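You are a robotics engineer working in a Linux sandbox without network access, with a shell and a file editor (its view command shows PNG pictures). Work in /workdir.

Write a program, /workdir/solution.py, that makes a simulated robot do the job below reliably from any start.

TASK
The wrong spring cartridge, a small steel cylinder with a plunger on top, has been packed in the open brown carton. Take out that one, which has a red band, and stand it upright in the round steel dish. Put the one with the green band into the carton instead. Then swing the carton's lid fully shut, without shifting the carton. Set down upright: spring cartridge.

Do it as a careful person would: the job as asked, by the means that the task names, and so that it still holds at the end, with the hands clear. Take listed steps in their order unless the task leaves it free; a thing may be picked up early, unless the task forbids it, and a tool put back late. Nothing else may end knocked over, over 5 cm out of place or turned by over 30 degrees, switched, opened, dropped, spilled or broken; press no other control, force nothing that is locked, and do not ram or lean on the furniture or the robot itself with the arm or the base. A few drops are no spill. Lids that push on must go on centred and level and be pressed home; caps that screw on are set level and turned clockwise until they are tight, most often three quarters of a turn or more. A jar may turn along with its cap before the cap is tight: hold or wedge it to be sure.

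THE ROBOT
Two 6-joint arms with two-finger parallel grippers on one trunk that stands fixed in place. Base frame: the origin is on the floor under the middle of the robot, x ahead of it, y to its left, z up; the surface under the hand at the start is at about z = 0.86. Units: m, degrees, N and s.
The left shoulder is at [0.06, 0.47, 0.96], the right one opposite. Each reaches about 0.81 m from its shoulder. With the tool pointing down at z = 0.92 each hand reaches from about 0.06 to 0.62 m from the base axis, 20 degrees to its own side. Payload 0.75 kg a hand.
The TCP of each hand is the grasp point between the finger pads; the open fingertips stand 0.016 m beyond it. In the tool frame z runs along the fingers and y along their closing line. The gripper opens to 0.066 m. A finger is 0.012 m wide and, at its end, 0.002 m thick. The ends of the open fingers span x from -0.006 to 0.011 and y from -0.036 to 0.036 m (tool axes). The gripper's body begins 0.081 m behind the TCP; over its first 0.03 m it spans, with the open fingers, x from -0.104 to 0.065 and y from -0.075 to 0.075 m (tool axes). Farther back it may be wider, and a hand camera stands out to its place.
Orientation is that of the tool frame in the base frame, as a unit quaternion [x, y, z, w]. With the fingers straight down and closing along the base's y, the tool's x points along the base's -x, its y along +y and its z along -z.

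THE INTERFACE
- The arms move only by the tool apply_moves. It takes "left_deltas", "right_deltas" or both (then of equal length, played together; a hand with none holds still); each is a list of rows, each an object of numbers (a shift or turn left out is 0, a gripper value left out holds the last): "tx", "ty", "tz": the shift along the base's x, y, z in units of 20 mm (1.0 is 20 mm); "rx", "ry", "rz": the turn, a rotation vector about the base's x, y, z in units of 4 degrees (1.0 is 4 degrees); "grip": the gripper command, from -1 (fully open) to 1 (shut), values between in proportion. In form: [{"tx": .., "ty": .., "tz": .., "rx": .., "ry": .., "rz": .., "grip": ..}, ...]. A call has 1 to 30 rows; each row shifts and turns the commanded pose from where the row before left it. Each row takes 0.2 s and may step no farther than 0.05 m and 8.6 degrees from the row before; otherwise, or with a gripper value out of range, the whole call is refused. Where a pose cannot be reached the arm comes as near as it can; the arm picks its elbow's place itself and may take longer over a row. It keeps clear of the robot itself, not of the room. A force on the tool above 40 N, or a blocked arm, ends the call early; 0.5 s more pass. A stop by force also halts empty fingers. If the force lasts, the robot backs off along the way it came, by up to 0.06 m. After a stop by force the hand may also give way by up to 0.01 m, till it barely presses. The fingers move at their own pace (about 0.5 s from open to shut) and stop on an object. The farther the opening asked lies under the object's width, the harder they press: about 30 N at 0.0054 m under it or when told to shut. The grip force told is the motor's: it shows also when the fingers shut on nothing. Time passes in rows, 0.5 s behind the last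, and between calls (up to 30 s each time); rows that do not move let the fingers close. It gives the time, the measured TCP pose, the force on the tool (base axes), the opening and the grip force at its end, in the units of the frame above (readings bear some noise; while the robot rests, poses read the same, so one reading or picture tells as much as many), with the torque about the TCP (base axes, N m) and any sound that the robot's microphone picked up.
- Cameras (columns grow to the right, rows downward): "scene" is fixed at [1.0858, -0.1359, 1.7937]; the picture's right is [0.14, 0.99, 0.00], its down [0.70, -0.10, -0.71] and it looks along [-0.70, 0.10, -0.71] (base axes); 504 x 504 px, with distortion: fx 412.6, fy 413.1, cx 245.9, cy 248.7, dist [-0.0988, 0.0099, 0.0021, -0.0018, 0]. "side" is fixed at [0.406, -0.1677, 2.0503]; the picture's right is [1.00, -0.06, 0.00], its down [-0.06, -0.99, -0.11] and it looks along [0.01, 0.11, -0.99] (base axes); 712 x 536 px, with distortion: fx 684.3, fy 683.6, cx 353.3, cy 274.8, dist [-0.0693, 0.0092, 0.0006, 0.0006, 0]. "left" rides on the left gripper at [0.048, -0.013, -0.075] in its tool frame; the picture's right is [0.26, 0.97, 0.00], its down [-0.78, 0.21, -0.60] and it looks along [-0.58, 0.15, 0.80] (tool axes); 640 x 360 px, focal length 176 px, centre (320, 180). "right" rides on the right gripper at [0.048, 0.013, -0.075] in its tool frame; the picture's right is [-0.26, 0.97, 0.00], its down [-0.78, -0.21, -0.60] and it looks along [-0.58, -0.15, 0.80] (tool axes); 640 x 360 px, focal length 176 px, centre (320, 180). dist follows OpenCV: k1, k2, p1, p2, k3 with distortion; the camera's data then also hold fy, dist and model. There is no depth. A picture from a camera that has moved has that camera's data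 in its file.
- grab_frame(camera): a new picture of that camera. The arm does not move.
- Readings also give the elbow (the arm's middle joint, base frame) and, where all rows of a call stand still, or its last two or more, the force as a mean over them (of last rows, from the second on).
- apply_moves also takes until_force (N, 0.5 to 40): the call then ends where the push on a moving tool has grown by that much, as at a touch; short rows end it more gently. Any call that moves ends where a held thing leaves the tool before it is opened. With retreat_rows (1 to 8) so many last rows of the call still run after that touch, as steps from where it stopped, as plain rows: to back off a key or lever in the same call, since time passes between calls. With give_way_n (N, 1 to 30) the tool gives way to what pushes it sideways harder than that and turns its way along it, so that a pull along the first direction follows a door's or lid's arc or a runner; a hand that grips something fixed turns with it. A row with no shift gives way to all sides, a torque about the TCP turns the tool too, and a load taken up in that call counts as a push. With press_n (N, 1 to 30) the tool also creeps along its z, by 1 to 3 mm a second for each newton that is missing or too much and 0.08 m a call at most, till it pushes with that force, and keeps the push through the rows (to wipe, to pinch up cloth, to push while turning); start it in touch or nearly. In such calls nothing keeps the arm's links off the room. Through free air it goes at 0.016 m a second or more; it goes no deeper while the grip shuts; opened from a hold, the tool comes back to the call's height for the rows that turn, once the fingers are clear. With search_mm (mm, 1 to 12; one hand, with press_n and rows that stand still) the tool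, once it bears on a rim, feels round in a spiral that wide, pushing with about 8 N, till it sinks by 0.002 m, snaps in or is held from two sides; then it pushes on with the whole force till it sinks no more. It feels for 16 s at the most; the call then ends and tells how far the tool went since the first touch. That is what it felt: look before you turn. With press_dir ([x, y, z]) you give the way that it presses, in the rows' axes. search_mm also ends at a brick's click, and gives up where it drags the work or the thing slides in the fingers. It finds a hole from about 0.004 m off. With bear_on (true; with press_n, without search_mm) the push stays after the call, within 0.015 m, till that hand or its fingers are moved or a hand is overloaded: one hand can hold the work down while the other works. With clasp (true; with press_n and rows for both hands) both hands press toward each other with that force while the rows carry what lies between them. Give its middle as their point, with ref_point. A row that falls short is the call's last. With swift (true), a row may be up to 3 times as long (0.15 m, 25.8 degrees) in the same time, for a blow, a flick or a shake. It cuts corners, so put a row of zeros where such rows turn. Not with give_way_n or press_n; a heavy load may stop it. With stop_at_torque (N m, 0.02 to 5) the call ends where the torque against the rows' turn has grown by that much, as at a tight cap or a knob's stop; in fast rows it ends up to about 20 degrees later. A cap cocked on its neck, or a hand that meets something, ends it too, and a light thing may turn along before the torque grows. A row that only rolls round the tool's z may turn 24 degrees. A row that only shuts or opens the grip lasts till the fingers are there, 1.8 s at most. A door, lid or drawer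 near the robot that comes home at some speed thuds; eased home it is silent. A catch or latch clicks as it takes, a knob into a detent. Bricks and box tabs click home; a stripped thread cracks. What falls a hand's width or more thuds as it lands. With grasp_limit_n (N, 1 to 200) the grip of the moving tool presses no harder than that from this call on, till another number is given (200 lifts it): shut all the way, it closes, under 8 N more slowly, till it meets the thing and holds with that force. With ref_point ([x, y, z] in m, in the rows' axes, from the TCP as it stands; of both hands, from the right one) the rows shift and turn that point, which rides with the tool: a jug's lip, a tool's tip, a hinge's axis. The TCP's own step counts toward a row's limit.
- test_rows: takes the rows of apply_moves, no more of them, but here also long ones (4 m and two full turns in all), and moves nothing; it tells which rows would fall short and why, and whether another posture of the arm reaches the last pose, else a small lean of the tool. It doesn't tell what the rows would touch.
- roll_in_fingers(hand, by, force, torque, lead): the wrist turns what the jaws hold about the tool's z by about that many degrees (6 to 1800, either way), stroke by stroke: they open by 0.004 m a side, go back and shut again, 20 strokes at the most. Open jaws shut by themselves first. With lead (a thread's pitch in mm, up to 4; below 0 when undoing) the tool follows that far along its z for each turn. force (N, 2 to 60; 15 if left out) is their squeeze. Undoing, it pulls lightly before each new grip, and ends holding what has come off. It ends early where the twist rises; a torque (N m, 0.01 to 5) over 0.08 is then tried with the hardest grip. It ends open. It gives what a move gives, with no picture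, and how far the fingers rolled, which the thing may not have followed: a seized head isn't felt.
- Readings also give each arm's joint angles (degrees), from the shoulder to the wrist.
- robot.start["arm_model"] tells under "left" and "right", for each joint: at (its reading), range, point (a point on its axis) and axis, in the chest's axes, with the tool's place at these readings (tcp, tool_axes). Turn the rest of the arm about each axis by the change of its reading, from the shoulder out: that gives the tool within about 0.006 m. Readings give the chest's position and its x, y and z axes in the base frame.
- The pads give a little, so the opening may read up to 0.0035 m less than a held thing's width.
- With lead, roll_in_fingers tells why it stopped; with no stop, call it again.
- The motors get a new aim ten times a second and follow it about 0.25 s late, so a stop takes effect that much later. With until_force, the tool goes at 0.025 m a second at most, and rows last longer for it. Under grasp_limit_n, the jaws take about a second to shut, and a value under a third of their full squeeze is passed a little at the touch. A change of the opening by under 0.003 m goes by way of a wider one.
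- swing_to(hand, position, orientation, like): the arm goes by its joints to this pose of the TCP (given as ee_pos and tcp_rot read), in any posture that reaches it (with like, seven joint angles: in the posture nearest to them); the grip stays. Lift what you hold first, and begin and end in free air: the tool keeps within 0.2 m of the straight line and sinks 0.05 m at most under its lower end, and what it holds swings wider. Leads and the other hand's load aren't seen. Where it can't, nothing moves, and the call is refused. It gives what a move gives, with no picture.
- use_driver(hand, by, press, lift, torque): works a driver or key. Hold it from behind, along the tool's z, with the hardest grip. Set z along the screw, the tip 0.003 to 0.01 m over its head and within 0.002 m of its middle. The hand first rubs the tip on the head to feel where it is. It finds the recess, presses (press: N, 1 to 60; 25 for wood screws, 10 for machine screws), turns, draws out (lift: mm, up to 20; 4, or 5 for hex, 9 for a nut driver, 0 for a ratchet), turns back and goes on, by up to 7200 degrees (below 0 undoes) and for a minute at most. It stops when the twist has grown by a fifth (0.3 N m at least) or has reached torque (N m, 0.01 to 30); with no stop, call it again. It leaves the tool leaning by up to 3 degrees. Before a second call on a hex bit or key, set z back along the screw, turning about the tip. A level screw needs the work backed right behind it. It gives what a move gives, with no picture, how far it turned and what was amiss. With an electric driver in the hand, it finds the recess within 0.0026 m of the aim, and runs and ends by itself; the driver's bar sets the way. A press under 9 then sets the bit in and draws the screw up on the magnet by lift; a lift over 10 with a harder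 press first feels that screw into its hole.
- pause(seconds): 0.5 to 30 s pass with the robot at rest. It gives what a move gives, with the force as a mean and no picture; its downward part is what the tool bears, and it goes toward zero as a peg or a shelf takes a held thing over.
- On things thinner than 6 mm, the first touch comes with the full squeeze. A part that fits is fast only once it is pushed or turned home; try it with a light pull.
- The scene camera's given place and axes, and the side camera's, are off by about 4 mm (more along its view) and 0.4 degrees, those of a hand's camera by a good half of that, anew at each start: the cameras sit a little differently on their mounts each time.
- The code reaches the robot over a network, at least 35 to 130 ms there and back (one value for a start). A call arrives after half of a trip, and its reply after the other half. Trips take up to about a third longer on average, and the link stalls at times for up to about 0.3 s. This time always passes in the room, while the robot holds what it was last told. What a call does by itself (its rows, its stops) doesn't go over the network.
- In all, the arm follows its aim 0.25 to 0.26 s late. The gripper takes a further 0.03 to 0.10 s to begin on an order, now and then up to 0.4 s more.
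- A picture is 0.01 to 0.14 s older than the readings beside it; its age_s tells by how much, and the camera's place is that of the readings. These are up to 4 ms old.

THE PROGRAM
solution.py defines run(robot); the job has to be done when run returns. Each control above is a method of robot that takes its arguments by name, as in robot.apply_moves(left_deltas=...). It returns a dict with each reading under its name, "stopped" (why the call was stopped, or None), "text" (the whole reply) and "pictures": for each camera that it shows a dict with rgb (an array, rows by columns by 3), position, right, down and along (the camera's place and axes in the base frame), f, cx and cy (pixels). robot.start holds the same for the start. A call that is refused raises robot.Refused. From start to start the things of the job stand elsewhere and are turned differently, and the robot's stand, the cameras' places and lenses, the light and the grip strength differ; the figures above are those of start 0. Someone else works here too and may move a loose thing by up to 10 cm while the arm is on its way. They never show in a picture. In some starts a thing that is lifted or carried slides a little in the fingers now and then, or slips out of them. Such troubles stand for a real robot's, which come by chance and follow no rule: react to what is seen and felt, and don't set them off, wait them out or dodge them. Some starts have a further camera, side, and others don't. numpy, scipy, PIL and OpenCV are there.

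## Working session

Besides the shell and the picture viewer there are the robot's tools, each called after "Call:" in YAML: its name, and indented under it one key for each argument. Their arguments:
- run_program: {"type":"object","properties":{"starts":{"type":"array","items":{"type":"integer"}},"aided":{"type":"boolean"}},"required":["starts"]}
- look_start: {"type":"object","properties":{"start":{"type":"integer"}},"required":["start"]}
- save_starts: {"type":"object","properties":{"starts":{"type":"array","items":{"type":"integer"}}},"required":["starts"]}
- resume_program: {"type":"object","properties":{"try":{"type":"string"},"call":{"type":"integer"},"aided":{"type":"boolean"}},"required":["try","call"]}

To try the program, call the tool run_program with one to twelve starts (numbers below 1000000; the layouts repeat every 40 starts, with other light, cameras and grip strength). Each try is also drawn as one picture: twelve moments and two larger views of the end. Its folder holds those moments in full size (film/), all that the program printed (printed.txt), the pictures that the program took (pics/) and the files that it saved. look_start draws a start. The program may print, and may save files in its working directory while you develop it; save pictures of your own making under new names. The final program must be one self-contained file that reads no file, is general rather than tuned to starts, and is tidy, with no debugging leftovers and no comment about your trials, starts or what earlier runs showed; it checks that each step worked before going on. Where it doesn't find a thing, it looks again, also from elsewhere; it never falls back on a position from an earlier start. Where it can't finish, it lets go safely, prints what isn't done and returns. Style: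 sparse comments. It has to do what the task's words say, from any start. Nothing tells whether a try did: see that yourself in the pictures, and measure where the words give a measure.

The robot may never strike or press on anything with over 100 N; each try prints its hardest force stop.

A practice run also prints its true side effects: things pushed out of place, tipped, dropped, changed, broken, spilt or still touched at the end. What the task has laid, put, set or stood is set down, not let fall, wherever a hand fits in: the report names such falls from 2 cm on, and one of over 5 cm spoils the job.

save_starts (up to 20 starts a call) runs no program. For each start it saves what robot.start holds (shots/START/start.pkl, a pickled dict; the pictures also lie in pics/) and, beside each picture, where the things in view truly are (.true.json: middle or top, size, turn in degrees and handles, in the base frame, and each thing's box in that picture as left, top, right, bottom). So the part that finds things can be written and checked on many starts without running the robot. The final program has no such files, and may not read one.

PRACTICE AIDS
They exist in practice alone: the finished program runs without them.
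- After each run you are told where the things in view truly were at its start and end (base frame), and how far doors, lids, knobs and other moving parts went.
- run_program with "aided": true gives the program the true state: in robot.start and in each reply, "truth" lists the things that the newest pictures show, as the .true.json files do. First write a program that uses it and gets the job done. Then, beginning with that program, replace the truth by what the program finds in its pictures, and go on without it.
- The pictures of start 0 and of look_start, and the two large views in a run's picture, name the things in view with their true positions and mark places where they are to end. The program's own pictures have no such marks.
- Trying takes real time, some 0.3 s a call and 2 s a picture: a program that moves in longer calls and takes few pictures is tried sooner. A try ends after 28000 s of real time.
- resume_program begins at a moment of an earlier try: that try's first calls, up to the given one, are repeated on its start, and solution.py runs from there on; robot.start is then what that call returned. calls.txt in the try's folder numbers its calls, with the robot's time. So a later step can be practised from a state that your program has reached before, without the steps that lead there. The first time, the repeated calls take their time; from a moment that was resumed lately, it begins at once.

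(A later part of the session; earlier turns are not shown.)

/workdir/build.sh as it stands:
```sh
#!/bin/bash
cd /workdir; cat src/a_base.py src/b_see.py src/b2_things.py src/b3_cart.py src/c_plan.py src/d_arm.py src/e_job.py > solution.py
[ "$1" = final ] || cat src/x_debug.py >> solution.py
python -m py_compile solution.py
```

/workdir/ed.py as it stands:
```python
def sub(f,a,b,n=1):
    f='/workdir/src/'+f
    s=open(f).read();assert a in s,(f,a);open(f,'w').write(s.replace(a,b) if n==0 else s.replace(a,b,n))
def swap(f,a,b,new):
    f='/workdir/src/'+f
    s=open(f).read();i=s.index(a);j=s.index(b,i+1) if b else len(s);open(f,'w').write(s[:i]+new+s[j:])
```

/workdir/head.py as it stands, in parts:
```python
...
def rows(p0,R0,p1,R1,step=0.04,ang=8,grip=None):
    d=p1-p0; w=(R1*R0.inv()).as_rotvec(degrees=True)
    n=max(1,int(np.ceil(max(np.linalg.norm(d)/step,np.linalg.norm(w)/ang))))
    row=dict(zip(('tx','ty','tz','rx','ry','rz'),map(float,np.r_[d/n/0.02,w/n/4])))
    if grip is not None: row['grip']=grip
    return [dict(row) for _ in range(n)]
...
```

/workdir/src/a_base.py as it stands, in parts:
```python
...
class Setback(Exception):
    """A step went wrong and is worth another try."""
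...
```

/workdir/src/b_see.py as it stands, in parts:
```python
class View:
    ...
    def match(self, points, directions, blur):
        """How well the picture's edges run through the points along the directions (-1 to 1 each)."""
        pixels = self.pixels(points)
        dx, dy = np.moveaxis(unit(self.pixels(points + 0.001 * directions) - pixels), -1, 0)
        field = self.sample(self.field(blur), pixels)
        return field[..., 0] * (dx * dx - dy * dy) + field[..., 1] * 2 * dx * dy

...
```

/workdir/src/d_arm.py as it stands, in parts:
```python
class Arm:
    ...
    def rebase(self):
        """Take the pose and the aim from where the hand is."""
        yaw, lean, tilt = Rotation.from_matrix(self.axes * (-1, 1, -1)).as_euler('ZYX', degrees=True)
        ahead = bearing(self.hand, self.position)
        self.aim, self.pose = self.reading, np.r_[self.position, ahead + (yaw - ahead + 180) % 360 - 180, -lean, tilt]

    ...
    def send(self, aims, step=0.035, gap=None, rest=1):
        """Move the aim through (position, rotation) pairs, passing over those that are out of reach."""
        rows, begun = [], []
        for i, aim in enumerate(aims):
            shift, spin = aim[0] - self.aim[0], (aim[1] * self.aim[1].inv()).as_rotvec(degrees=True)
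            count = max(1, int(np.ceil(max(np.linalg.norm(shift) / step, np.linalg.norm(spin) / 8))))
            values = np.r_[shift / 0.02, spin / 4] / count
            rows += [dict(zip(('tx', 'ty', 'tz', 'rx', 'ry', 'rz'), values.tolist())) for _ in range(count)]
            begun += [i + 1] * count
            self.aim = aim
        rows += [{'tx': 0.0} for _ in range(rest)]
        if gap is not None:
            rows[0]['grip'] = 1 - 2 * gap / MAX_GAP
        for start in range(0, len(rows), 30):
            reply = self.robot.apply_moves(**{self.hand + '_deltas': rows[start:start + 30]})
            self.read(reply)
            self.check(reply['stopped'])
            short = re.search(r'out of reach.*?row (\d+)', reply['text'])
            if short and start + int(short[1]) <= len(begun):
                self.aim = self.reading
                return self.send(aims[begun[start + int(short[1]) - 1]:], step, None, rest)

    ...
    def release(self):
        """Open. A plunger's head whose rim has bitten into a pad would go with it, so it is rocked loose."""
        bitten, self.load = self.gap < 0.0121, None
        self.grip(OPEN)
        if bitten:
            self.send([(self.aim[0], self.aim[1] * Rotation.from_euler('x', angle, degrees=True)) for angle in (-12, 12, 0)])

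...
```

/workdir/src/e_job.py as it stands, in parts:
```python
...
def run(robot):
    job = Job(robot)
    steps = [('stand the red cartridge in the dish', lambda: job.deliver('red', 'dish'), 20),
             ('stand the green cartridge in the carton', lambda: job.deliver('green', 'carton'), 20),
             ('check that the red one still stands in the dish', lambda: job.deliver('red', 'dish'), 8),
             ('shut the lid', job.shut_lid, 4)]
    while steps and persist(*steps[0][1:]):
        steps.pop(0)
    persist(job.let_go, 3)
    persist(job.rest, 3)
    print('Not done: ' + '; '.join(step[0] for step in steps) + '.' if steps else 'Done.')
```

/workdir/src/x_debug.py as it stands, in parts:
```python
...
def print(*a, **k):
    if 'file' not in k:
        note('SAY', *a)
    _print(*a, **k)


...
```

```bash
cd /workdir && sed -i 's/self.gap < 0.0121/self.gap < 0.0123/' src/d_arm.py && ./build.sh && grep -H "touch \(-[567]\|14\|5\) load (" runs/0[23]*/trace.txt | cut -c6-90; python - <<'E'
import re,glob,subprocess
for f in sorted(glob.glob('runs/0[23]*/trace.txt')):
    for l in open(f):
        m=re.match(r'\s*([\d.]+) touch (-[67]|14) load \(',l)
        if m:
            t=float(m[1]);print(f[5:-10],m[2])
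            for k in open(f.replace('trace','moves')):
                if t-6.5<=float(k.split()[1])<=t+2: 
                    mm=re.search(r'\[\s*(\S+)\s+(\S+)\s+(\S+)\] (\S+) \S+ \[(.*?)\]',k); print('  ',mm[3],mm[4],mm[5].split()[-1],re.findall(r'\(\[-?\d+, -?\d+, (\d+)\], (\d+)\)',k),end=';')
            print()
E
```

```text
020_start47/trace.txt: 204.8 touch -7 load ([3, -1, 8], -46)
020_start49/trace.txt: 325.8 touch -7 load ([20, 0, 24], 49)
020_start75/trace.txt: 213.3 touch 5 load ([3, 0, 12], 21)
020_start76/trace.txt: 134.5 touch -6 load ([0, 0, 17], 8)
026_start49/trace.txt: 159.5 touch -5 load ([12, 0, 30], 23)
026_start87/trace.txt: 289.1 touch 14 load ([0, 0, 20], 2)
030_start114/trace.txt: 192.5 touch -5 load ([1, 0, 32], -3)
030_start129/trace.txt: 299.3 touch -7 load ([-5, -2, 29], 3)
020_start47 -7
   893 0.0285 5.8 [('887', '0'), ('892', '4')];   891 0.0285 5.5 [('887', '0'), ('890', '4')];   888 0.0285 5.7 [('887', '0'), ('887', '4')];   887 0.0285 6.0 [('887', '0'), ('886', '4')];   884 0.0285 6.6 [('887', '0'), ('882', '4')];   881 0.0285 6.7 [('887', '0'), ('880', '4')];   879 0.0285 5.6 [('887', '0'), ('878', '4')];   878 0.0456 4.4 [('887', '0'), ('873', '0')];
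020_start49 -7
   921 0.0129 5.4 [('893', '4'), ('873', '0')];   914 0.0129 3.4 [('887', '3'), ('873', '0')];   913 0.0129 4.9 [('885', '4'), ('873', '0')];   910 0.0129 4.8 [('882', '3'), ('873', '0')];   907 0.0129 4.6 [('880', '3'), ('873', '0')];   905 0.0129 3.9 [('878', '4'), ('873', '0')];   902 0.0129 4.4 [('875', '4'), ('873', '0')];   902 0.0459 4.1 [('873', '0'), ('873', '0')];
020_start76 -6
   913 0.0213 5.2 [('896', '2'), ('873', '0')];   910 0.0213 4.4 [('894', '2'), ('873', '0')];   907 0.0213 5.1 [('891', '2'), ('873', '0')];   906 0.0213 4.6 [('889', '2'), ('873', '0')];   904 0.0213 9.7 [('888', '1'), ('873', '0')];   904 0.0213 12.8 [('887', '0'), ('873', '0')];   903 0.0213 15.1 [('887', '0'), ('873', '0')];   899 0.0462 5.9 [('887', '0'), ('873', '0')];
026_start87 14
   965 0.0212 6.5 [('887', '0'), ('945', '1')];   957 0.0212 -0.4 [('887', '0'), ('937', '1')];   945 0.0212 7.2 [('887', '0'), ('925', '1')];   930 0.0212 7.3 [('887', '0'), ('910', '1')];   915 0.0212 6.6 [('887', '0'), ('895', '1')];   911 0.0212 6.0 [('887', '0'), ('891', '1')];   911 0.0464 6.2 [('887', '0'), ('873', '0')];
030_start129 -7
   923 0.0214 6.3 [('911', '2'), ('873', '0')];   921 0.0214 6.3 [('908', '2'), ('873', '0')];   919 0.0214 5.7 [('906', '2'), ('873', '0')];   916 0.0214 6.4 [('903', '2'), ('873', '0')];   914 0.0214 5.6 [('901', '2'), ('873', '0')];   911 0.0214 5.3 [('898', '2'), ('873', '0')];   911 0.0464 5.9 [('887', '0'), ('873', '0')];
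```

```bash
cd /workdir && python - <<'E'
from ed import *
sub('d_arm.py','''            reply = self.robot.apply_moves(**{self.hand + '_deltas': rows[start:start + 30]})
''','''            try:
                reply = self.robot.apply_moves(**{self.hand + '_deltas': rows[start:start + 30]})
            except self.robot.Refused as refusal:
                self.rebase()
                raise Setback(refusal) from refusal
''')
sub('e_job.py',"'dish'), 20),","'dish'), 30),")
sub('e_job.py',"'carton'), 20),","'carton'), 30),")
E
./build.sh && cp -r src old/src_v30
```

```text
(no output)
```

Call:
run_program:
  starts: [113,116,118,120,123,125,139,147,161,167]
  aided: true

```text
start 113: the program ran to its end; ended at 339 s after 205 calls; force stops 0; side effects: none; picture: runs/034_start113/film.png
truly, at the start (base frame, m): spring cartridge middle [0.45, -0.049, 0.876], turned -90.0 degrees; dish top [0.47, -0.25, 0.874], turned -90.0 degrees; spring cartridge middle [0.31, -0.314, 0.873], turned -33.0 degrees; parts carton middle [0.45, -0.05, 0.916], turned 0.0 degrees; carton lid middle [0.45, 0.061, 1.054], turned to 110.1 degrees (shut 0.0, open 175.0); cartridge plunger middle [0.31, -0.314, 0.892], slid to -0.0 (shut 0.0, open 0.009); tare key middle [0.52, 0.446, 0.888], slid to -0.0 (shut 0.0, open 0.002); sample key middle [0.52, 0.42, 0.888], slid to -0.0 (shut 0.0, open 0.002); gauge zero key middle [0.579, 0.285, 0.985], slid to -0.0 (shut 0.0, open 0.002); gauge spindle middle [0.589, 0.285, 0.998], slid to -0.0 (shut 0.0, open 0.03); tester power switch middle [0.528, 0.62, 0.895], turned to -35.0 degrees (shut -35.0, open 35.0); lifting lever middle [0.579, 0.221, 1.044], turned to 0.0 degrees (shut 0.0, open 30.0); test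 key middle [0.535, 0.654, 0.894], slid to -0.0 (shut 0.0, open 0.002); steel parts dish middle [0.47, -0.25, 0.881], turned -90.0 degrees; counting scale middle [0.61, 0.47, 0.886], turned -90.0 degrees; carton tuck flap middle [0.45, 0.077, 1.128], turned to -4.0 degrees (shut -4.0, open 35.0)
truly, at the end (base frame, m): spring cartridge middle [0.469, -0.249, 0.887], turned -87.0 degrees; dish top [0.47, -0.25, 0.874], turned -90.0 degrees; parts carton middle [0.45, -0.05, 0.916], turned 0.0 degrees; carton lid middle [0.45, -0.051, 0.972], turned to -0.0 degrees (shut 0.0, open 175.0); tare key middle [0.52, 0.446, 0.888], slid to -0.0 (shut 0.0, open 0.002); sample key middle [0.52, 0.42, 0.888], slid to -0.0 (shut 0.0, open 0.002); cartridge plunger middle [0.469, -0.249, 0.906], slid to -0.0 (shut 0.0, open 0.009); gauge zero key middle [0.579, 0.285, 0.985], slid to -0.0 (shut 0.0, open 0.002); gauge spindle middle [0.589, 0.285, 0.998], slid to -0.0 (shut 0.0, open 0.03); tester power switch middle [0.528, 0.62, 0.895], turned to -35.0 degrees (shut -35.0, open 35.0); lifting lever middle [0.579, 0.221, 1.044], turned to 0.0 degrees (shut 0.0, open 30.0); test key middle [0.535, 0.654, 0.894], slid to -0.0 (shut 0.0, open 0.002); steel parts dish middle [0.47, -0.25, 0.881], turned -90.0 degrees; counting scale middle [0.61, 0.47, 0.886], turned -90.0 degrees; bagged timing belt middle [0.62, -0.43, 0.865], turned 16.0 degrees; height gauge middle [0.615, 0.285, 0.967], turned -90.0 degrees
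truly, parts that move: carton lid turns from 0 (shut) to 175 (open) degrees: 110.1 at the start, -0 to 110.2 on the way, -0 at the end; cartridge plunger slides from 0 (shut) to 9 (open) mm: -0 at the start, -0 to -0 on the way, -0 at the end; tare key slides from 0 (shut) to 2 (open) mm: -0 at the start, -0 to -0 on the way, -0 at the end; sample key slides from 0 (shut) to 2 (open) mm: -0 at the start, -0 to -0 on the way, -0 at the end; gauge zero key slides from 0 (shut) to 2 (open) mm: -0 at the start, -0 to -0 on the way, -0 at the end; gauge spindle slides from 0 (shut) to 30 (open) mm: -0 at the start, -0 to -0 on the way, -0 at the end; tester power switch turns from -35 (shut) to 35 (open) degrees: -35 at the start, -35 to -35 on the way, -35 at the end; lifting lever turns from 0 (shut) to 30 (open) degrees: 0 at the start, 0 to 0 on the way, 0 at the end
Done.

start 116: the program ran to its end; ended at 282 s after 189 calls; force stops 0; side effects: none; picture: runs/034_start116/film.png
truly, at the start (base frame, m): spring cartridge middle [0.5, -0.049, 0.876], turned -90.0 degrees; dish top [0.459, -0.359, 0.874], turned -108.0 degrees; spring cartridge middle [0.345, -0.212, 0.873], turned 136.0 degrees; parts carton middle [0.5, -0.05, 0.916], turned 0.0 degrees; carton lid middle [0.5, 0.061, 1.054], turned to 110.1 degrees (shut 0.0, open 175.0); steel parts dish middle [0.459, -0.359, 0.881], turned -108.0 degrees; cartridge plunger middle [0.345, -0.212, 0.892], slid to -0.0 (shut 0.0, open 0.009); tare key middle [0.57, 0.446, 0.888], slid to -0.0 (shut 0.0, open 0.002); sample key middle [0.57, 0.42, 0.888], slid to -0.0 (shut 0.0, open 0.002); tester power switch middle [0.578, 0.62, 0.895], turned to -35.0 degrees (shut -35.0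, open 35.0); gauge zero key middle [0.629, 0.285, 0.985], slid to -0.0 (shut 0.0, open 0.002); gauge spindle middle [0.639, 0.285, 0.998], slid to -0.0 (shut 0.0, open 0.03); lifting lever middle [0.629, 0.221, 1.044], turned to 0.0 degrees (shut 0.0, open 30.0); carton tuck flap middle [0.5, 0.077, 1.128], turned to -4.0 degrees (shut -4.0, open 35.0)
truly, at the end (base frame, m): spring cartridge middle [0.451, -0.357, 0.887], turned -92.0 degrees; dish top [0.459, -0.359, 0.874], turned -108.0 degrees; parts carton middle [0.502, -0.051, 0.916], turned 0.0 degrees; carton lid middle [0.502, -0.052, 0.972], turned to -0.0 degrees (shut 0.0, open 175.0); cartridge plunger middle [0.451, -0.357, 0.906], slid to -0.0 (shut 0.0, open 0.009); steel parts dish middle [0.459, -0.359, 0.881], turned -108.0 degrees; tare key middle [0.57, 0.446, 0.888], slid to -0.0 (shut 0.0, open 0.002); sample key middle [0.57, 0.42, 0.888], slid to -0.0 (shut 0.0, open 0.002); tester power switch middle [0.578, 0.62, 0.895], turned to -35.0 degrees (shut -35.0, open 35.0); gauge zero key middle [0.629, 0.285, 0.985], slid to -0.0 (shut 0.0, open 0.002); gauge spindle middle [0.639, 0.285, 0.998], slid to -0.0 (shut 0.0, open 0.03); lifting lever middle [0.629, 0.221, 1.044], turned to 0.0 degrees (shut 0.0, open 30.0); counting scale middle [0.66, 0.47, 0.886], turned -90.0 degrees
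truly, parts that move: carton lid turns from 0 (shut) to 175 (open) degrees: 110.1 at the start, -0 to 110.9 on the way, -0 at the end; cartridge plunger slides from 0 (shut) to 9 (open) mm: -0 at the start, -0 to -0 on the way, -0 at the end; tare key slides from 0 (shut) to 2 (open) mm: -0 at the start, -0 to -0 on the way, -0 at the end; sample key slides from 0 (shut) to 2 (open) mm: -0 at the start, -0 to -0 on the way, -0 at the end; tester power switch turns from -35 (shut) to 35 (open) degrees: -35 at the start, -35 to -35 on the way, -35 at the end; gauge zero key slides from 0 (shut) to 2 (open) mm: -0 at the start, -0 to -0 on the way, -0 at the end; gauge spindle slides from 0 (shut) to 30 (open) mm: -0 at the start, -0 to -0 on the way, -0 at the end; lifting lever turns from 0 (shut) to 30 (open) degrees: 0 at the start, 0 to 0 on the way, 0 at the end
Trying again: the cartridge is out of sight.
Done.

start 118: the program ran to its end; ended at 278 s after 173 calls; force stops 0; side effects: none; picture: runs/034_start118/film.png
truly, at the start (base frame, m): spring cartridge middle [0.45, -0.049, 0.876], turned -90.0 degrees; dish top [0.411, -0.292, 0.874], turned -58.0 degrees; spring cartridge middle [0.275, -0.193, 0.873], turned 174.0 degrees; parts carton middle [0.45, -0.05, 0.916], turned 0.0 degrees; carton lid middle [0.45, 0.061, 1.054], turned to 110.1 degrees (shut 0.0, open 175.0); tare key middle [0.52, 0.446, 0.888], slid to -0.0 (shut 0.0, open 0.002); sample key middle [0.52, 0.42, 0.888], slid to -0.0 (shut 0.0, open 0.002); steel parts dish middle [0.411, -0.292, 0.881], turned -58.0 degrees; gauge zero key middle [0.579, 0.285, 0.985], slid to -0.0 (shut 0.0, open 0.002); gauge spindle middle [0.589, 0.285, 0.998],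 slid to -0.0 (shut 0.0, open 0.03); tester power switch middle [0.528, 0.62, 0.895], turned to -35.0 degrees (shut -35.0, open 35.0); cartridge plunger middle [0.275, -0.193, 0.892], slid to -0.0 (shut 0.0, open 0.009); lifting lever middle [0.579, 0.221, 1.044], turned to 0.0 degrees (shut 0.0, open 30.0); counting scale middle [0.61, 0.47, 0.886], turned -90.0 degrees; carton tuck flap middle [0.45, 0.077, 1.128], turned to -4.0 degrees (shut -4.0, open 35.0); bagged timing belt middle [0.62, -0.43, 0.865], turned 16.0 degrees
truly, at the end (base frame, m): spring cartridge middle [0.411, -0.291, 0.887], turned -90.0 degrees; dish top [0.411, -0.292, 0.874], turned -58.0 degrees; parts carton middle [0.45, -0.05, 0.916], turned 0.0 degrees; carton lid middle [0.45, -0.051, 0.972], turned to -0.0 degrees (shut 0.0, open 175.0); cartridge plunger middle [0.411, -0.291, 0.906], slid to -0.0 (shut 0.0, open 0.009); tare key middle [0.52, 0.446, 0.888], slid to -0.0 (shut 0.0, open 0.002); sample key middle [0.52, 0.42, 0.888], slid to -0.0 (shut 0.0, open 0.002); steel parts dish middle [0.411, -0.292, 0.881], turned -58.0 degrees; gauge zero key middle [0.579, 0.285, 0.985], slid to -0.0 (shut 0.0, open 0.002); gauge spindle middle [0.589, 0.285, 0.998], slid to -0.0 (shut 0.0, open 0.03); tester power switch middle [0.528, 0.62, 0.895], turned to -35.0 degrees (shut -35.0, open 35.0); lifting lever middle [0.579, 0.221, 1.044], turned to 0.0 degrees (shut 0.0, open 30.0); counting scale middle [0.61, 0.47, 0.886], turned -90.0 degrees; bagged timing belt middle [0.62, -0.43, 0.865], turned 16.0 degrees; height gauge middle [0.615, 0.285, 0.967], turned -90.0 degrees; bagged timing belt middle [0.616, -0.358, 0.867], turned -11.0 degrees
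truly, parts that move: carton lid turns from 0 (shut) to 175 (open) degrees: 110.1 at the start, -0 to 110.2 on the way, -0 at the end; tare key slides from 0 (shut) to 2 (open) mm: -0 at the start, -0 to -0 on the way, -0 at the end; sample key slides from 0 (shut) to 2 (open) mm: -0 at the start, -0 to -0 on the way, -0 at the end; gauge zero key slides from 0 (shut) to 2 (open) mm: -0 at the start, -0 to -0 on the way, -0 at the end; gauge spindle slides from 0 (shut) to 30 (open) mm: -0 at the start, -0 to -0 on the way, -0 at the end; tester power switch turns from -35 (shut) to 35 (open) degrees: -35 at the start, -35 to -35 on the way, -35 at the end; cartridge plunger slides from 0 (shut) to 9 (open) mm: -0 at the start, -0 to -0 on the way, -0 at the end; lifting lever turns from 0 (shut) to 30 (open) degrees: 0 at the start, 0 to 0 on the way, 0 at the end
Done.

start 120: the program ran to its end; ended at 288 s after 190 calls; force stops 0; side effects: none; picture: runs/034_start120/film.png
truly, at the start (base frame, m): spring cartridge middle [0.5, -0.099, 0.876], turned -90.0 degrees; dish top [0.494, -0.302, 0.874], turned -1.0 degrees; spring cartridge middle [0.364, -0.324, 0.873], turned -138.0 degrees; parts carton middle [0.5, -0.1, 0.916], turned 0.0 degrees; carton lid middle [0.5, 0.011, 1.054], turned to 110.1 degrees (shut 0.0, open 175.0); cartridge plunger middle [0.364, -0.324, 0.892], slid to -0.0 (shut 0.0, open 0.009); steel parts dish middle [0.494, -0.302, 0.881], turned -1.0 degrees; tare key middle [0.57, 0.396, 0.888], slid to -0.0 (shut 0.0, open 0.002); sample key middle [0.57, 0.37, 0.888], slid to -0.0 (shut 0.0, open 0.002); tester power switch middle [0.578, 0.57, 0.895], turned to -35.0 degrees (shut -35.0, open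 35.0); gauge zero key middle [0.629, 0.235, 0.985], slid to -0.0 (shut 0.0, open 0.002); gauge spindle middle [0.639, 0.235, 0.998], slid to -0.0 (shut 0.0, open 0.03)
truly, at the end (base frame, m): spring cartridge middle [0.492, -0.3, 0.887], turned -89.0 degrees; dish top [0.494, -0.302, 0.874], turned -1.0 degrees; parts carton middle [0.5, -0.1, 0.916], turned 0.0 degrees; carton lid middle [0.5, -0.101, 0.972], turned to -0.0 degrees (shut 0.0, open 175.0); cartridge plunger middle [0.492, -0.3, 0.906], slid to -0.0 (shut 0.0, open 0.009); steel parts dish middle [0.494, -0.302, 0.881], turned -1.0 degrees; tare key middle [0.57, 0.396, 0.888], slid to -0.0 (shut 0.0, open 0.002); sample key middle [0.57, 0.37, 0.888], slid to -0.0 (shut 0.0, open 0.002); tester power switch middle [0.578, 0.57, 0.895], turned to -35.0 degrees (shut -35.0, open 35.0); gauge zero key middle [0.629, 0.235, 0.985], slid to -0.0 (shut 0.0, open 0.002); gauge spindle middle [0.639, 0.235, 0.998], slid to -0.0 (shut 0.0, open 0.03); counting scale middle [0.66, 0.42, 0.886], turned -90.0 degrees
truly, parts that move: carton lid turns from 0 (shut) to 175 (open) degrees: 110.1 at the start, -0 to 110.2 on the way, -0 at the end; cartridge plunger slides from 0 (shut) to 9 (open) mm: -0 at the start, -0 to -0 on the way, -0 at the end; tare key slides from 0 (shut) to 2 (open) mm: -0 at the start, -0 to -0 on the way, -0 at the end; sample key slides from 0 (shut) to 2 (open) mm: -0 at the start, -0 to -0 on the way, -0 at the end; tester power switch turns from -35 (shut) to 35 (open) degrees: -35 at the start, -35 to -35 on the way, -35 at the end; gauge zero key slides from 0 (shut) to 2 (open) mm: -0 at the start, -0 to -0 on the way, -0 at the end; gauge spindle slides from 0 (shut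) to 30 (open) mm: -0 at the start, -0 to -0 on the way, -0 at the end; carton tuck flap turns from -4 (shut) to 35 (open) degrees: -4 at the start, -4 to 0.4 on the way, -0.6 at the end
Trying again: the cartridge is out of sight.
Done.

start 123: the program ran to its end; ended at 244 s after 165 calls; force stops 0; side effects: none; picture: runs/034_start123/film.png
truly, at the start (base frame, m): spring cartridge middle [0.5, -0.049, 0.876], turned -90.0 degrees; dish top [0.471, -0.35, 0.874], turned -154.0 degrees; spring cartridge middle [0.285, -0.15, 0.873], turned 137.0 degrees; parts carton middle [0.5, -0.05, 0.916], turned 0.0 degrees; carton lid middle [0.5, 0.061, 1.054], turned to 110.1 degrees (shut 0.0, open 175.0); steel parts dish middle [0.471, -0.35, 0.881], turned -154.0 degrees; tare key middle [0.57, 0.446, 0.888], slid to -0.0 (shut 0.0, open 0.002); sample key middle [0.57, 0.42, 0.888], slid to -0.0 (shut 0.0, open 0.002); tester power switch middle [0.578, 0.62, 0.895], turned to -35.0 degrees (shut -35.0, open 35.0); gauge zero key middle [0.629, 0.285, 0.985], slid to -0.0 (shut 0.0, open 0.002); cartridge plunger middle [0.285, -0.15, 0.892], slid to -0.0 (shut 0.0, open 0.009); gauge spindle middle [0.639, 0.285, 0.998], slid to -0.0 (shut 0.0, open 0.03); lifting lever middle [0.629, 0.221, 1.044], turned to 0.0 degrees (shut 0.0, open 30.0); test key middle [0.585, 0.654, 0.894], slid to -0.0 (shut 0.0, open 0.002); carton tuck flap middle [0.5, 0.077, 1.128], turned to -4.0 degrees (shut -4.0, open 35.0)
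truly, at the end (base frame, m): spring cartridge middle [0.472, -0.348, 0.887], turned -88.0 degrees; dish top [0.471, -0.35, 0.874], turned -154.0 degrees; parts carton middle [0.5, -0.05, 0.916], turned 0.0 degrees; carton lid middle [0.5, -0.051, 0.972], turned to -0.0 degrees (shut 0.0, open 175.0); cartridge plunger middle [0.472, -0.348, 0.906], slid to -0.0 (shut 0.0, open 0.009); steel parts dish middle [0.471, -0.35, 0.881], turned -154.0 degrees; tare key middle [0.57, 0.446, 0.888], slid to -0.0 (shut 0.0, open 0.002); sample key middle [0.57, 0.42, 0.888], slid to -0.0 (shut 0.0, open 0.002); tester power switch middle [0.578, 0.62, 0.895], turned to -35.0 degrees (shut -35.0, open 35.0); gauge zero key middle [0.629, 0.285, 0.985], slid to -0.0 (shut 0.0, open 0.002); gauge spindle middle [0.639, 0.285, 0.998], slid to -0.0 (shut 0.0, open 0.03); lifting lever middle [0.629, 0.221, 1.044], turned to 0.0 degrees (shut 0.0, open 30.0); test key middle [0.585, 0.654, 0.894], slid to -0.0 (shut 0.0, open 0.002); counting scale middle [0.66, 0.47, 0.886], turned -90.0 degrees
truly, parts that move: carton lid turns from 0 (shut) to 175 (open) degrees: 110.1 at the start, -0 to 110.2 on the way, -0 at the end; tare key slides from 0 (shut) to 2 (open) mm: -0 at the start, -0 to -0 on the way, -0 at the end; sample key slides from 0 (shut) to 2 (open) mm: -0 at the start, -0 to -0 on the way, -0 at the end; tester power switch turns from -35 (shut) to 35 (open) degrees: -35 at the start, -35 to -35 on the way, -35 at the end; gauge zero key slides from 0 (shut) to 2 (open) mm: -0 at the start, -0 to -0 on the way, -0 at the end; cartridge plunger slides from 0 (shut) to 9 (open) mm: -0 at the start, -0 to -0 on the way, -0 at the end; gauge spindle slides from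 0 (shut) to 30 (open) mm: -0 at the start, -0 to -0 on the way, -0 at the end; lifting lever turns from 0 (shut) to 30 (open) degrees: 0 at the start, 0 to 0 on the way, 0 at the end
Done.

start 125: the program ran to its end; ended at 452 s after 328 calls; force stops 0; side effects: none; picture: runs/034_start125/film.png
truly, at the start (base frame, m): spring cartridge middle [0.55, 0.051, 0.876], turned -90.0 degrees; dish top [0.553, -0.142, 0.874], turned -77.0 degrees; spring cartridge middle [0.357, -0.235, 0.873], turned -18.0 degrees; parts carton middle [0.55, 0.05, 0.916], turned 0.0 degrees; carton lid middle [0.55, 0.161, 1.054], turned to 110.1 degrees (shut 0.0, open 175.0); cartridge plunger middle [0.357, -0.235, 0.892], slid to -0.0 (shut 0.0, open 0.009); carton tuck flap middle [0.55, 0.177, 1.128], turned to -4.0 degrees (shut -4.0, open 35.0); lifting lever middle [0.679, 0.321, 1.044], turned to 0.0 degrees (shut 0.0, open 30.0); gauge zero key middle [0.679, 0.385, 0.985], slid to -0.0 (shut 0.0, open 0.002); gauge spindle middle [0.689, 0.385, 0.998], slid to -0.0 (shut 0.0, open 0.03)
truly, at the end (base frame, m): spring cartridge middle [0.552, -0.142, 0.887], turned -133.0 degrees; dish top [0.553, -0.142, 0.874], turned -77.0 degrees; spring cartridge middle [0.548, 0.051, 0.876], turned 128.0 degrees; parts carton middle [0.55, 0.051, 0.916], turned 0.0 degrees; carton lid middle [0.55, 0.05, 0.972], turned to -0.0 degrees (shut 0.0, open 175.0); lifting lever middle [0.679, 0.321, 1.044], turned to 0.0 degrees (shut 0.0, open 30.0); gauge spindle middle [0.689, 0.385, 0.998], slid to -0.0 (shut 0.0, open 0.03)
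truly, parts that move: carton lid turns from 0 (shut) to 175 (open) degrees: 110.1 at the start, -0 to 110.5 on the way, -0 at the end; cartridge plunger slides from 0 (shut) to 9 (open) mm: -0 at the start, -0 to -0 on the way, -0 at the end; carton tuck flap turns from -4 (shut) to 35 (open) degrees: -4 at the start, -4 to 0.8 on the way, -0.6 at the end; lifting lever turns from 0 (shut) to 30 (open) degrees: 0 at the start, 0 to 0 on the way, 0 at the end; gauge zero key slides from 0 (shut) to 2 (open) mm: -0 at the start, -0 to -0 on the way, -0 at the end; gauge spindle slides from 0 (shut) to 30 (open) mm: -0 at the start, -0 to -0 on the way, -0 at the end; bagged timing belt top turns from 0 (shut) to 70 (open) degrees: 0 at the start, 0 to 0 on the way, 0 at the end
Done.

start 139: the program ran to its end; ended at 295 s after 206 calls; force stops 0; side effects: none; picture: runs/034_start139/film.png
truly, at the start (base frame, m): spring cartridge middle [0.5, 0.001, 0.876], turned -90.0 degrees; dish top [0.488, -0.234, 0.874], turned -87.0 degrees; spring cartridge middle [0.323, -0.14, 0.873], turned 88.0 degrees; parts carton middle [0.5, 0.0, 0.916], turned 0.0 degrees; carton lid middle [0.5, 0.111, 1.054], turned to 110.1 degrees (shut 0.0, open 175.0); sample key middle [0.57, 0.47, 0.888], slid to -0.0 (shut 0.0, open 0.002); tare key middle [0.57, 0.496, 0.888], slid to -0.0 (shut 0.0, open 0.002); gauge zero key middle [0.629, 0.335, 0.985], slid to -0.0 (shut 0.0, open 0.002); carton tuck flap middle [0.5, 0.127, 1.128], turned to -4.0 degrees (shut -4.0, open 35.0); gauge spindle middle [0.639, 0.335, 0.998], slid to -0.0 (shut 0.0, open 0.03); lifting lever middle [0.629, 0.271, 1.044], turned to 0.0 degrees (shut 0.0, open 30.0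); steel parts dish middle [0.488, -0.234, 0.881], turned -87.0 degrees; cartridge plunger middle [0.323, -0.14, 0.892], slid to -0.0 (shut 0.0, open 0.009); tester power switch middle [0.578, 0.67, 0.895], turned to -35.0 degrees (shut -35.0, open 35.0)
truly, at the end (base frame, m): spring cartridge middle [0.479, -0.235, 0.887], turned -85.0 degrees; dish top [0.488, -0.234, 0.874], turned -87.0 degrees; parts carton middle [0.497, 0.0, 0.916], turned 1.0 degrees; carton lid middle [0.497, -0.001, 0.972], turned to -0.0 degrees (shut 0.0, open 175.0); cartridge plunger middle [0.479, -0.235, 0.906], slid to -0.0 (shut 0.0, open 0.009); sample key middle [0.57, 0.47, 0.888], slid to -0.0 (shut 0.0, open 0.002); tare key middle [0.57, 0.496, 0.888], slid to -0.0 (shut 0.0, open 0.002); gauge zero key middle [0.629, 0.335, 0.985], slid to -0.0 (shut 0.0, open 0.002); gauge spindle middle [0.639, 0.335, 0.998], slid to -0.0 (shut 0.0, open 0.03); lifting lever middle [0.629, 0.271, 1.044], turned to 0.0 degrees (shut 0.0, open 30.0); steel parts dish middle [0.488, -0.234, 0.881], turned -87.0 degrees; tester power switch middle [0.578, 0.67, 0.895], turned to -35.0 degrees (shut -35.0, open 35.0)
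truly, parts that move: carton lid turns from 0 (shut) to 175 (open) degrees: 110.1 at the start, -0 to 110.7 on the way, -0 at the end; sample key slides from 0 (shut) to 2 (open) mm: -0 at the start, -0 to -0 on the way, -0 at the end; tare key slides from 0 (shut) to 2 (open) mm: -0 at the start, -0 to -0 on the way, -0 at the end; gauge zero key slides from 0 (shut) to 2 (open) mm: -0 at the start, -0 to -0 on the way, -0 at the end; carton tuck flap turns from -4 (shut) to 35 (open) degrees: -4 at the start, -4 to 0.7 on the way, -0.6 at the end; gauge spindle slides from 0 (shut) to 30 (open) mm: -0 at the start, -0 to -0 on the way, -0 at the end; lifting lever turns from 0 (shut) to 30 (open) degrees: 0 at the start, 0 to 0 on the way, 0 at the end; cartridge plunger slides from 0 (shut) to 9 (open) mm: -0 at the start, -0 to 0.5 on the way, -0 at the end
Trying again: the cartridge is out of sight.
Done.

start 147: the program ran to its end; ended at 342 s after 240 calls; force stops 4, the hardest at 40 N; side effects: none; picture: runs/034_start147/film.png
truly, at the start (base frame, m): spring cartridge middle [0.45, 0.001, 0.876], turned -90.0 degrees; dish top [0.44, -0.276, 0.874], turned -21.0 degrees; spring cartridge middle [0.315, -0.268, 0.873], turned 170.0 degrees; parts carton middle [0.45, 0.0, 0.916], turned 0.0 degrees; carton lid middle [0.45, 0.111, 1.054], turned to 110.1 degrees (shut 0.0, open 175.0); cartridge plunger middle [0.315, -0.268, 0.892], slid to -0.0 (shut 0.0, open 0.009); sample key middle [0.52, 0.47, 0.888], slid to -0.0 (shut 0.0, open 0.002); tare key middle [0.52, 0.496, 0.888], slid to -0.0 (shut 0.0, open 0.002); gauge zero key middle [0.579, 0.335, 0.985], slid to -0.0 (shut 0.0, open 0.002); gauge spindle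 middle [0.589, 0.335, 0.998], slid to -0.0 (shut 0.0, open 0.03); lifting lever middle [0.579, 0.271, 1.044], turned to 0.0 degrees (shut 0.0, open 30.0); steel parts dish middle [0.44, -0.276, 0.881], turned -21.0 degrees; carton tuck flap middle [0.45, 0.127, 1.128], turned to -4.0 degrees (shut -4.0, open 35.0); tester power switch middle [0.528, 0.67, 0.895], turned to -35.0 degrees (shut -35.0, open 35.0); counting scale middle [0.61, 0.52, 0.886], turned -90.0 degrees; height gauge middle [0.615, 0.335, 0.967], turned -90.0 degrees
truly, at the end (base frame, m): spring cartridge middle [0.443, -0.275, 0.887], turned -84.0 degrees; dish top [0.44, -0.276, 0.874], turned -21.0 degrees; parts carton middle [0.45, 0.0, 0.916], turned 0.0 degrees; carton lid middle [0.45, -0.001, 0.972], turned to -0.0 degrees (shut 0.0, open 175.0); cartridge plunger middle [0.443, -0.275, 0.906], slid to -0.0 (shut 0.0, open 0.009); sample key middle [0.52, 0.47, 0.888], slid to -0.0 (shut 0.0, open 0.002); tare key middle [0.52, 0.496, 0.888], slid to -0.0 (shut 0.0, open 0.002); gauge zero key middle [0.579, 0.335, 0.985], slid to -0.0 (shut 0.0, open 0.002); gauge spindle middle [0.589, 0.335, 0.998], slid to -0.0 (shut 0.0, open 0.03); steel parts dish middle [0.44, -0.276, 0.881], turned -21.0 degrees; lifting lever middle [0.579, 0.271, 1.044], turned to 0.0 degrees (shut 0.0, open 30.0); tester power switch middle [0.528, 0.67, 0.895], turned to -35.0 degrees (shut -35.0, open 35.0); counting scale middle [0.61, 0.52, 0.886], turned -90.0 degrees; height gauge middle [0.615, 0.335, 0.967], turned -90.0 degrees; bagged timing belt middle [0.627, -0.508, 0.865], turned 6.0 degrees; bagged timing belt middle [0.62, -0.38, 0.865], turned 16.0 degrees
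truly, parts that move: carton lid turns from 0 (shut) to 175 (open) degrees: 110.1 at the start, -0 to 110.4 on the way, -0 at the end; cartridge plunger slides from 0 (shut) to 9 (open) mm: -0 at the start, -0 to -0 on the way, -0 at the end; sample key slides from 0 (shut) to 2 (open) mm: -0 at the start, -0 to -0 on the way, -0 at the end; tare key slides from 0 (shut) to 2 (open) mm: -0 at the start, -0 to -0 on the way, -0 at the end; gauge zero key slides from 0 (shut) to 2 (open) mm: -0 at the start, -0 to -0 on the way, -0 at the end; gauge spindle slides from 0 (shut) to 30 (open) mm: -0 at the start, -0 to -0 on the way, -0 at the end; lifting lever turns from 0 (shut) to 30 (open) degrees: 0 at the start, 0 to 0 on the way, 0 at the end; carton tuck flap turns from -4 (shut) to 35 (open) degrees: -4 at the start, -4 to 0.7 on the way, -0.6 at the end
Trying again: stopped in row 2 (right hand): the force on the tool passed its limit at 40 N (the readings are from after the stop); the commanded pose is now the measured one.
Trying again: stopped in row 3 (right hand): the force on the tool passed its limit at 40 N (the readings are from after the stop); the commanded pose is now the measured one.
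Trying again: stopped in row 3 (right hand): the force on the tool passed its limit at 40 N (the readings are from after the stop); the commanded pose is now the measured one.
Trying again: stopped in row 3 (right hand): the force on the tool passed its limit at 40 N (the readings are from after the stop); the commanded pose is now the measured one.
Trying again: the cartridge slipped out of the fingers.
Done.

start 161: the program ran to its end; ended at 379 s after 250 calls; force stops 0; side effects: spring cartridge on the floor; picture: runs/034_start161/film.png
truly, at the start (base frame, m): spring cartridge middle [0.45, 0.051, 0.876], turned -90.0 degrees; dish top [0.47, -0.15, 0.874], turned -90.0 degrees; spring cartridge middle [0.24, -0.209, 0.873], turned 157.0 degrees; parts carton middle [0.45, 0.05, 0.916], turned 0.0 degrees; carton lid middle [0.45, 0.161, 1.054], turned to 110.1 degrees (shut 0.0, open 175.0); carton tuck flap middle [0.45, 0.177, 1.128], turned to -4.0 degrees (shut -4.0, open 35.0); lifting lever middle [0.579, 0.321, 1.044], turned to 0.0 degrees (shut 0.0, open 30.0); gauge zero key middle [0.579, 0.385, 0.985], slid to -0.0 (shut 0.0, open 0.002); gauge spindle middle [0.589, 0.385, 0.998], slid to -0.0 (shut 0.0, open 0.03); sample key middle [0.52, 0.52, 0.888], slid to -0.0 (shut 0.0, open 0.002); tare key middle [0.52, 0.546, 0.888], slid to -0.0 (shut 0.0, open 0.002); cartridge plunger middle [0.24, -0.209, 0.892], slid to -0.0 (shut 0.0, open 0.009); height gauge middle [0.615, 0.385, 0.967], turned -90.0 degrees; counting scale middle [0.61, 0.57, 0.886], turned -90.0 degrees; tester power switch middle [0.528, 0.72, 0.895], turned to -35.0 degrees (shut -35.0, open 35.0); bagged timing belt middle [0.627, -0.458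, 0.865], turned 6.0 degrees
truly, at the end (base frame, m): spring cartridge middle [0.474, -0.145, 0.887], turned -86.0 degrees; dish top [0.47, -0.15, 0.874], turned -90.0 degrees; parts carton middle [0.45, 0.05, 0.916], turned 0.0 degrees; carton lid middle [0.45, 0.161, 1.054], turned to 110.2 degrees (shut 0.0, open 175.0); carton tuck flap middle [0.45, 0.177, 1.128], turned to -4.0 degrees (shut -4.0, open 35.0); lifting lever middle [0.579, 0.321, 1.044], turned to 0.0 degrees (shut 0.0, open 30.0); gauge zero key middle [0.579, 0.385, 0.985], slid to -0.0 (shut 0.0, open 0.002); gauge spindle middle [0.589, 0.385, 0.998], slid to -0.0 (shut 0.0, open 0.03); sample key middle [0.52, 0.52, 0.888], slid to -0.0 (shut 0.0, open 0.002); tare key middle [0.52, 0.546, 0.888], slid to -0.0 (shut 0.0, open 0.002); height gauge middle [0.615, 0.385, 0.967], turned -90.0 degrees; counting scale middle [0.61, 0.57, 0.886], turned -90.0 degrees; bagged timing belt middle [0.627, -0.458, 0.865], turned 6.0 degrees; tester power switch middle [0.528, 0.72, 0.895], turned to -35.0 degrees (shut -35.0, open 35.0); cartridge plunger middle [0.474, -0.145, 0.906], slid to -0.0 (shut 0.0, open 0.009); bagged timing belt middle [0.62, -0.33, 0.865], turned 16.0 degrees
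truly, parts that move: carton lid turns from 0 (shut) to 175 (open) degrees: 110.1 at the start, 110.1 to 110.2 on the way, 110.2 at the end; carton tuck flap turns from -4 (shut) to 35 (open) degrees: -4 at the start, -4 to -4 on the way, -4 at the end; lifting lever turns from 0 (shut) to 30 (open) degrees: 0 at the start, 0 to 0 on the way, 0 at the end; gauge zero key slides from 0 (shut) to 2 (open) mm: -0 at the start, -0 to -0 on the way, -0 at the end; gauge spindle slides from 0 (shut) to 30 (open) mm: -0 at the start, -0 to -0 on the way, -0 at the end; sample key slides from 0 (shut) to 2 (open) mm: -0 at the start, -0 to -0 on the way, -0 at the end; tare key slides from 0 (shut) to 2 (open) mm: -0 at the start, -0 to -0 on the way, -0 at the end; cartridge plunger slides from 0 (shut) to 9 (open) mm: -0 at the start, -0 to -0 on the way, -0 at the end
Trying again: the cartridge slipped out of the fingers.
Trying again: stopped in row 2 (right hand): the held thing left the tool; the commanded pose is now the measured one.
Trying again: the cartridge slipped out of the fingers.
Giving up: the green cartridge can't be found.
Not done: stand the green cartridge in the carton; check that the red one still stands in the dish; shut the lid.

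start 167: the program ran to its end; ended at 386 s after 262 calls; force stops 4, the hardest at 40 N; side effects: none; picture: runs/034_start167/film.png
truly, at the start (base frame, m): spring cartridge middle [0.45, 0.051, 0.876], turned -90.0 degrees; dish top [0.453, -0.201, 0.874], turned 6.0 degrees; spring cartridge middle [0.315, -0.242, 0.873], turned 52.0 degrees; parts carton middle [0.45, 0.05, 0.916], turned 0.0 degrees; carton lid middle [0.45, 0.161, 1.054], turned to 110.1 degrees (shut 0.0, open 175.0); carton tuck flap middle [0.45, 0.177, 1.128], turned to -4.0 degrees (shut -4.0, open 35.0); lifting lever middle [0.579, 0.321, 1.044], turned to 0.0 degrees (shut 0.0, open 30.0); gauge zero key middle [0.579, 0.385, 0.985], slid to -0.0 (shut 0.0, open 0.002); gauge spindle middle [0.589, 0.385, 0.998], slid to -0.0 (shut 0.0, open 0.03); cartridge plunger middle [0.315, -0.242, 0.892], slid to -0.0 (shut 0.0, open 0.009); sample key middle [0.52, 0.52, 0.888], slid to -0.0 (shut 0.0, open 0.002); height gauge middle [0.615, 0.385, 0.967], turned -90.0 degrees; steel parts dish middle [0.453, -0.201, 0.881], turned 6.0 degrees; counting scale middle [0.61, 0.57, 0.886], turned -90.0 degrees; tester power switch middle [0.528, 0.72, 0.895], turned to -35.0 degrees (shut -35.0, open 35.0); bagged timing belt middle [0.627, -0.458, 0.865], turned 6.0 degrees
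truly, at the end (base frame, m): spring cartridge middle [0.456, -0.202, 0.887], turned -158.0 degrees; dish top [0.453, -0.201, 0.874], turned 6.0 degrees; spring cartridge middle [0.441, 0.067, 0.876], turned 41.0 degrees; parts carton middle [0.45, 0.05, 0.916], turned 0.0 degrees; carton lid middle [0.45, 0.049, 0.972], turned to -0.0 degrees (shut 0.0, open 175.0); lifting lever middle [0.579, 0.321, 1.044], turned to 0.0 degrees (shut 0.0, open 30.0); gauge spindle middle [0.589, 0.385, 0.998], slid to -0.0 (shut 0.0, open 0.03); cartridge plunger middle [0.456, -0.202, 0.906], slid to -0.0 (shut 0.0, open 0.009); height gauge middle [0.615, 0.385, 0.967], turned -90.0 degrees; steel parts dish middle [0.453, -0.201, 0.881], turned 6.0 degrees; counting scale middle [0.61, 0.57, 0.886], turned -90.0 degrees; tester power switch middle [0.528, 0.72, 0.895], turned to -35.0 degrees (shut -35.0, open 35.0); bagged timing belt middle [0.627, -0.458, 0.865], turned 6.0 degrees; bagged timing belt middle [0.62, -0.33, 0.865], turned 16.0 degrees
truly, parts that move: carton lid turns from 0 (shut) to 175 (open) degrees: 110.1 at the start, -0 to 110.3 on the way, -0 at the end; carton tuck flap turns from -4 (shut) to 35 (open) degrees: -4 at the start, -4 to 0.7 on the way, -0.6 at the end; lifting lever turns from 0 (shut) to 30 (open) degrees: 0 at the start, 0 to 0 on the way, 0 at the end; gauge zero key slides from 0 (shut) to 2 (open) mm: -0 at the start, -0 to -0 on the way, -0 at the end; gauge spindle slides from 0 (shut) to 30 (open) mm: -0 at the start, -0 to -0 on the way, -0 at the end; cartridge plunger slides from 0 (shut) to 9 (open) mm: -0 at the start, -0 to -0 on the way, -0 at the end; sample key slides from 0 (shut) to 2 (open) mm: -0 at the start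, -0 to -0 on the way, -0 at the end; tester power switch turns from -35 (shut) to 35 (open) degrees: -35 at the start, -35 to -35 on the way, -35 at the end
Trying again: stopped in row 3 (right hand): the force on the tool passed its limit at 40 N (the readings are from after the stop); the commanded pose is now the measured one.
Trying again: stopped in row 3 (right hand): the force on the tool passed its limit at 40 N (the readings are from after the stop); the commanded pose is now the measured one.
Trying again: stopped in row 3 (right hand): the force on the tool passed its limit at 40 N (the readings are from after the stop); the commanded pose is now the measured one.
Trying again: stopped in row 2 (right hand): the force on the tool passed its limit at 40 N (the readings are from after the stop); the commanded pose is now the measured one.
Trying again: the cartridge slipped out of the fingers.
Done.
```

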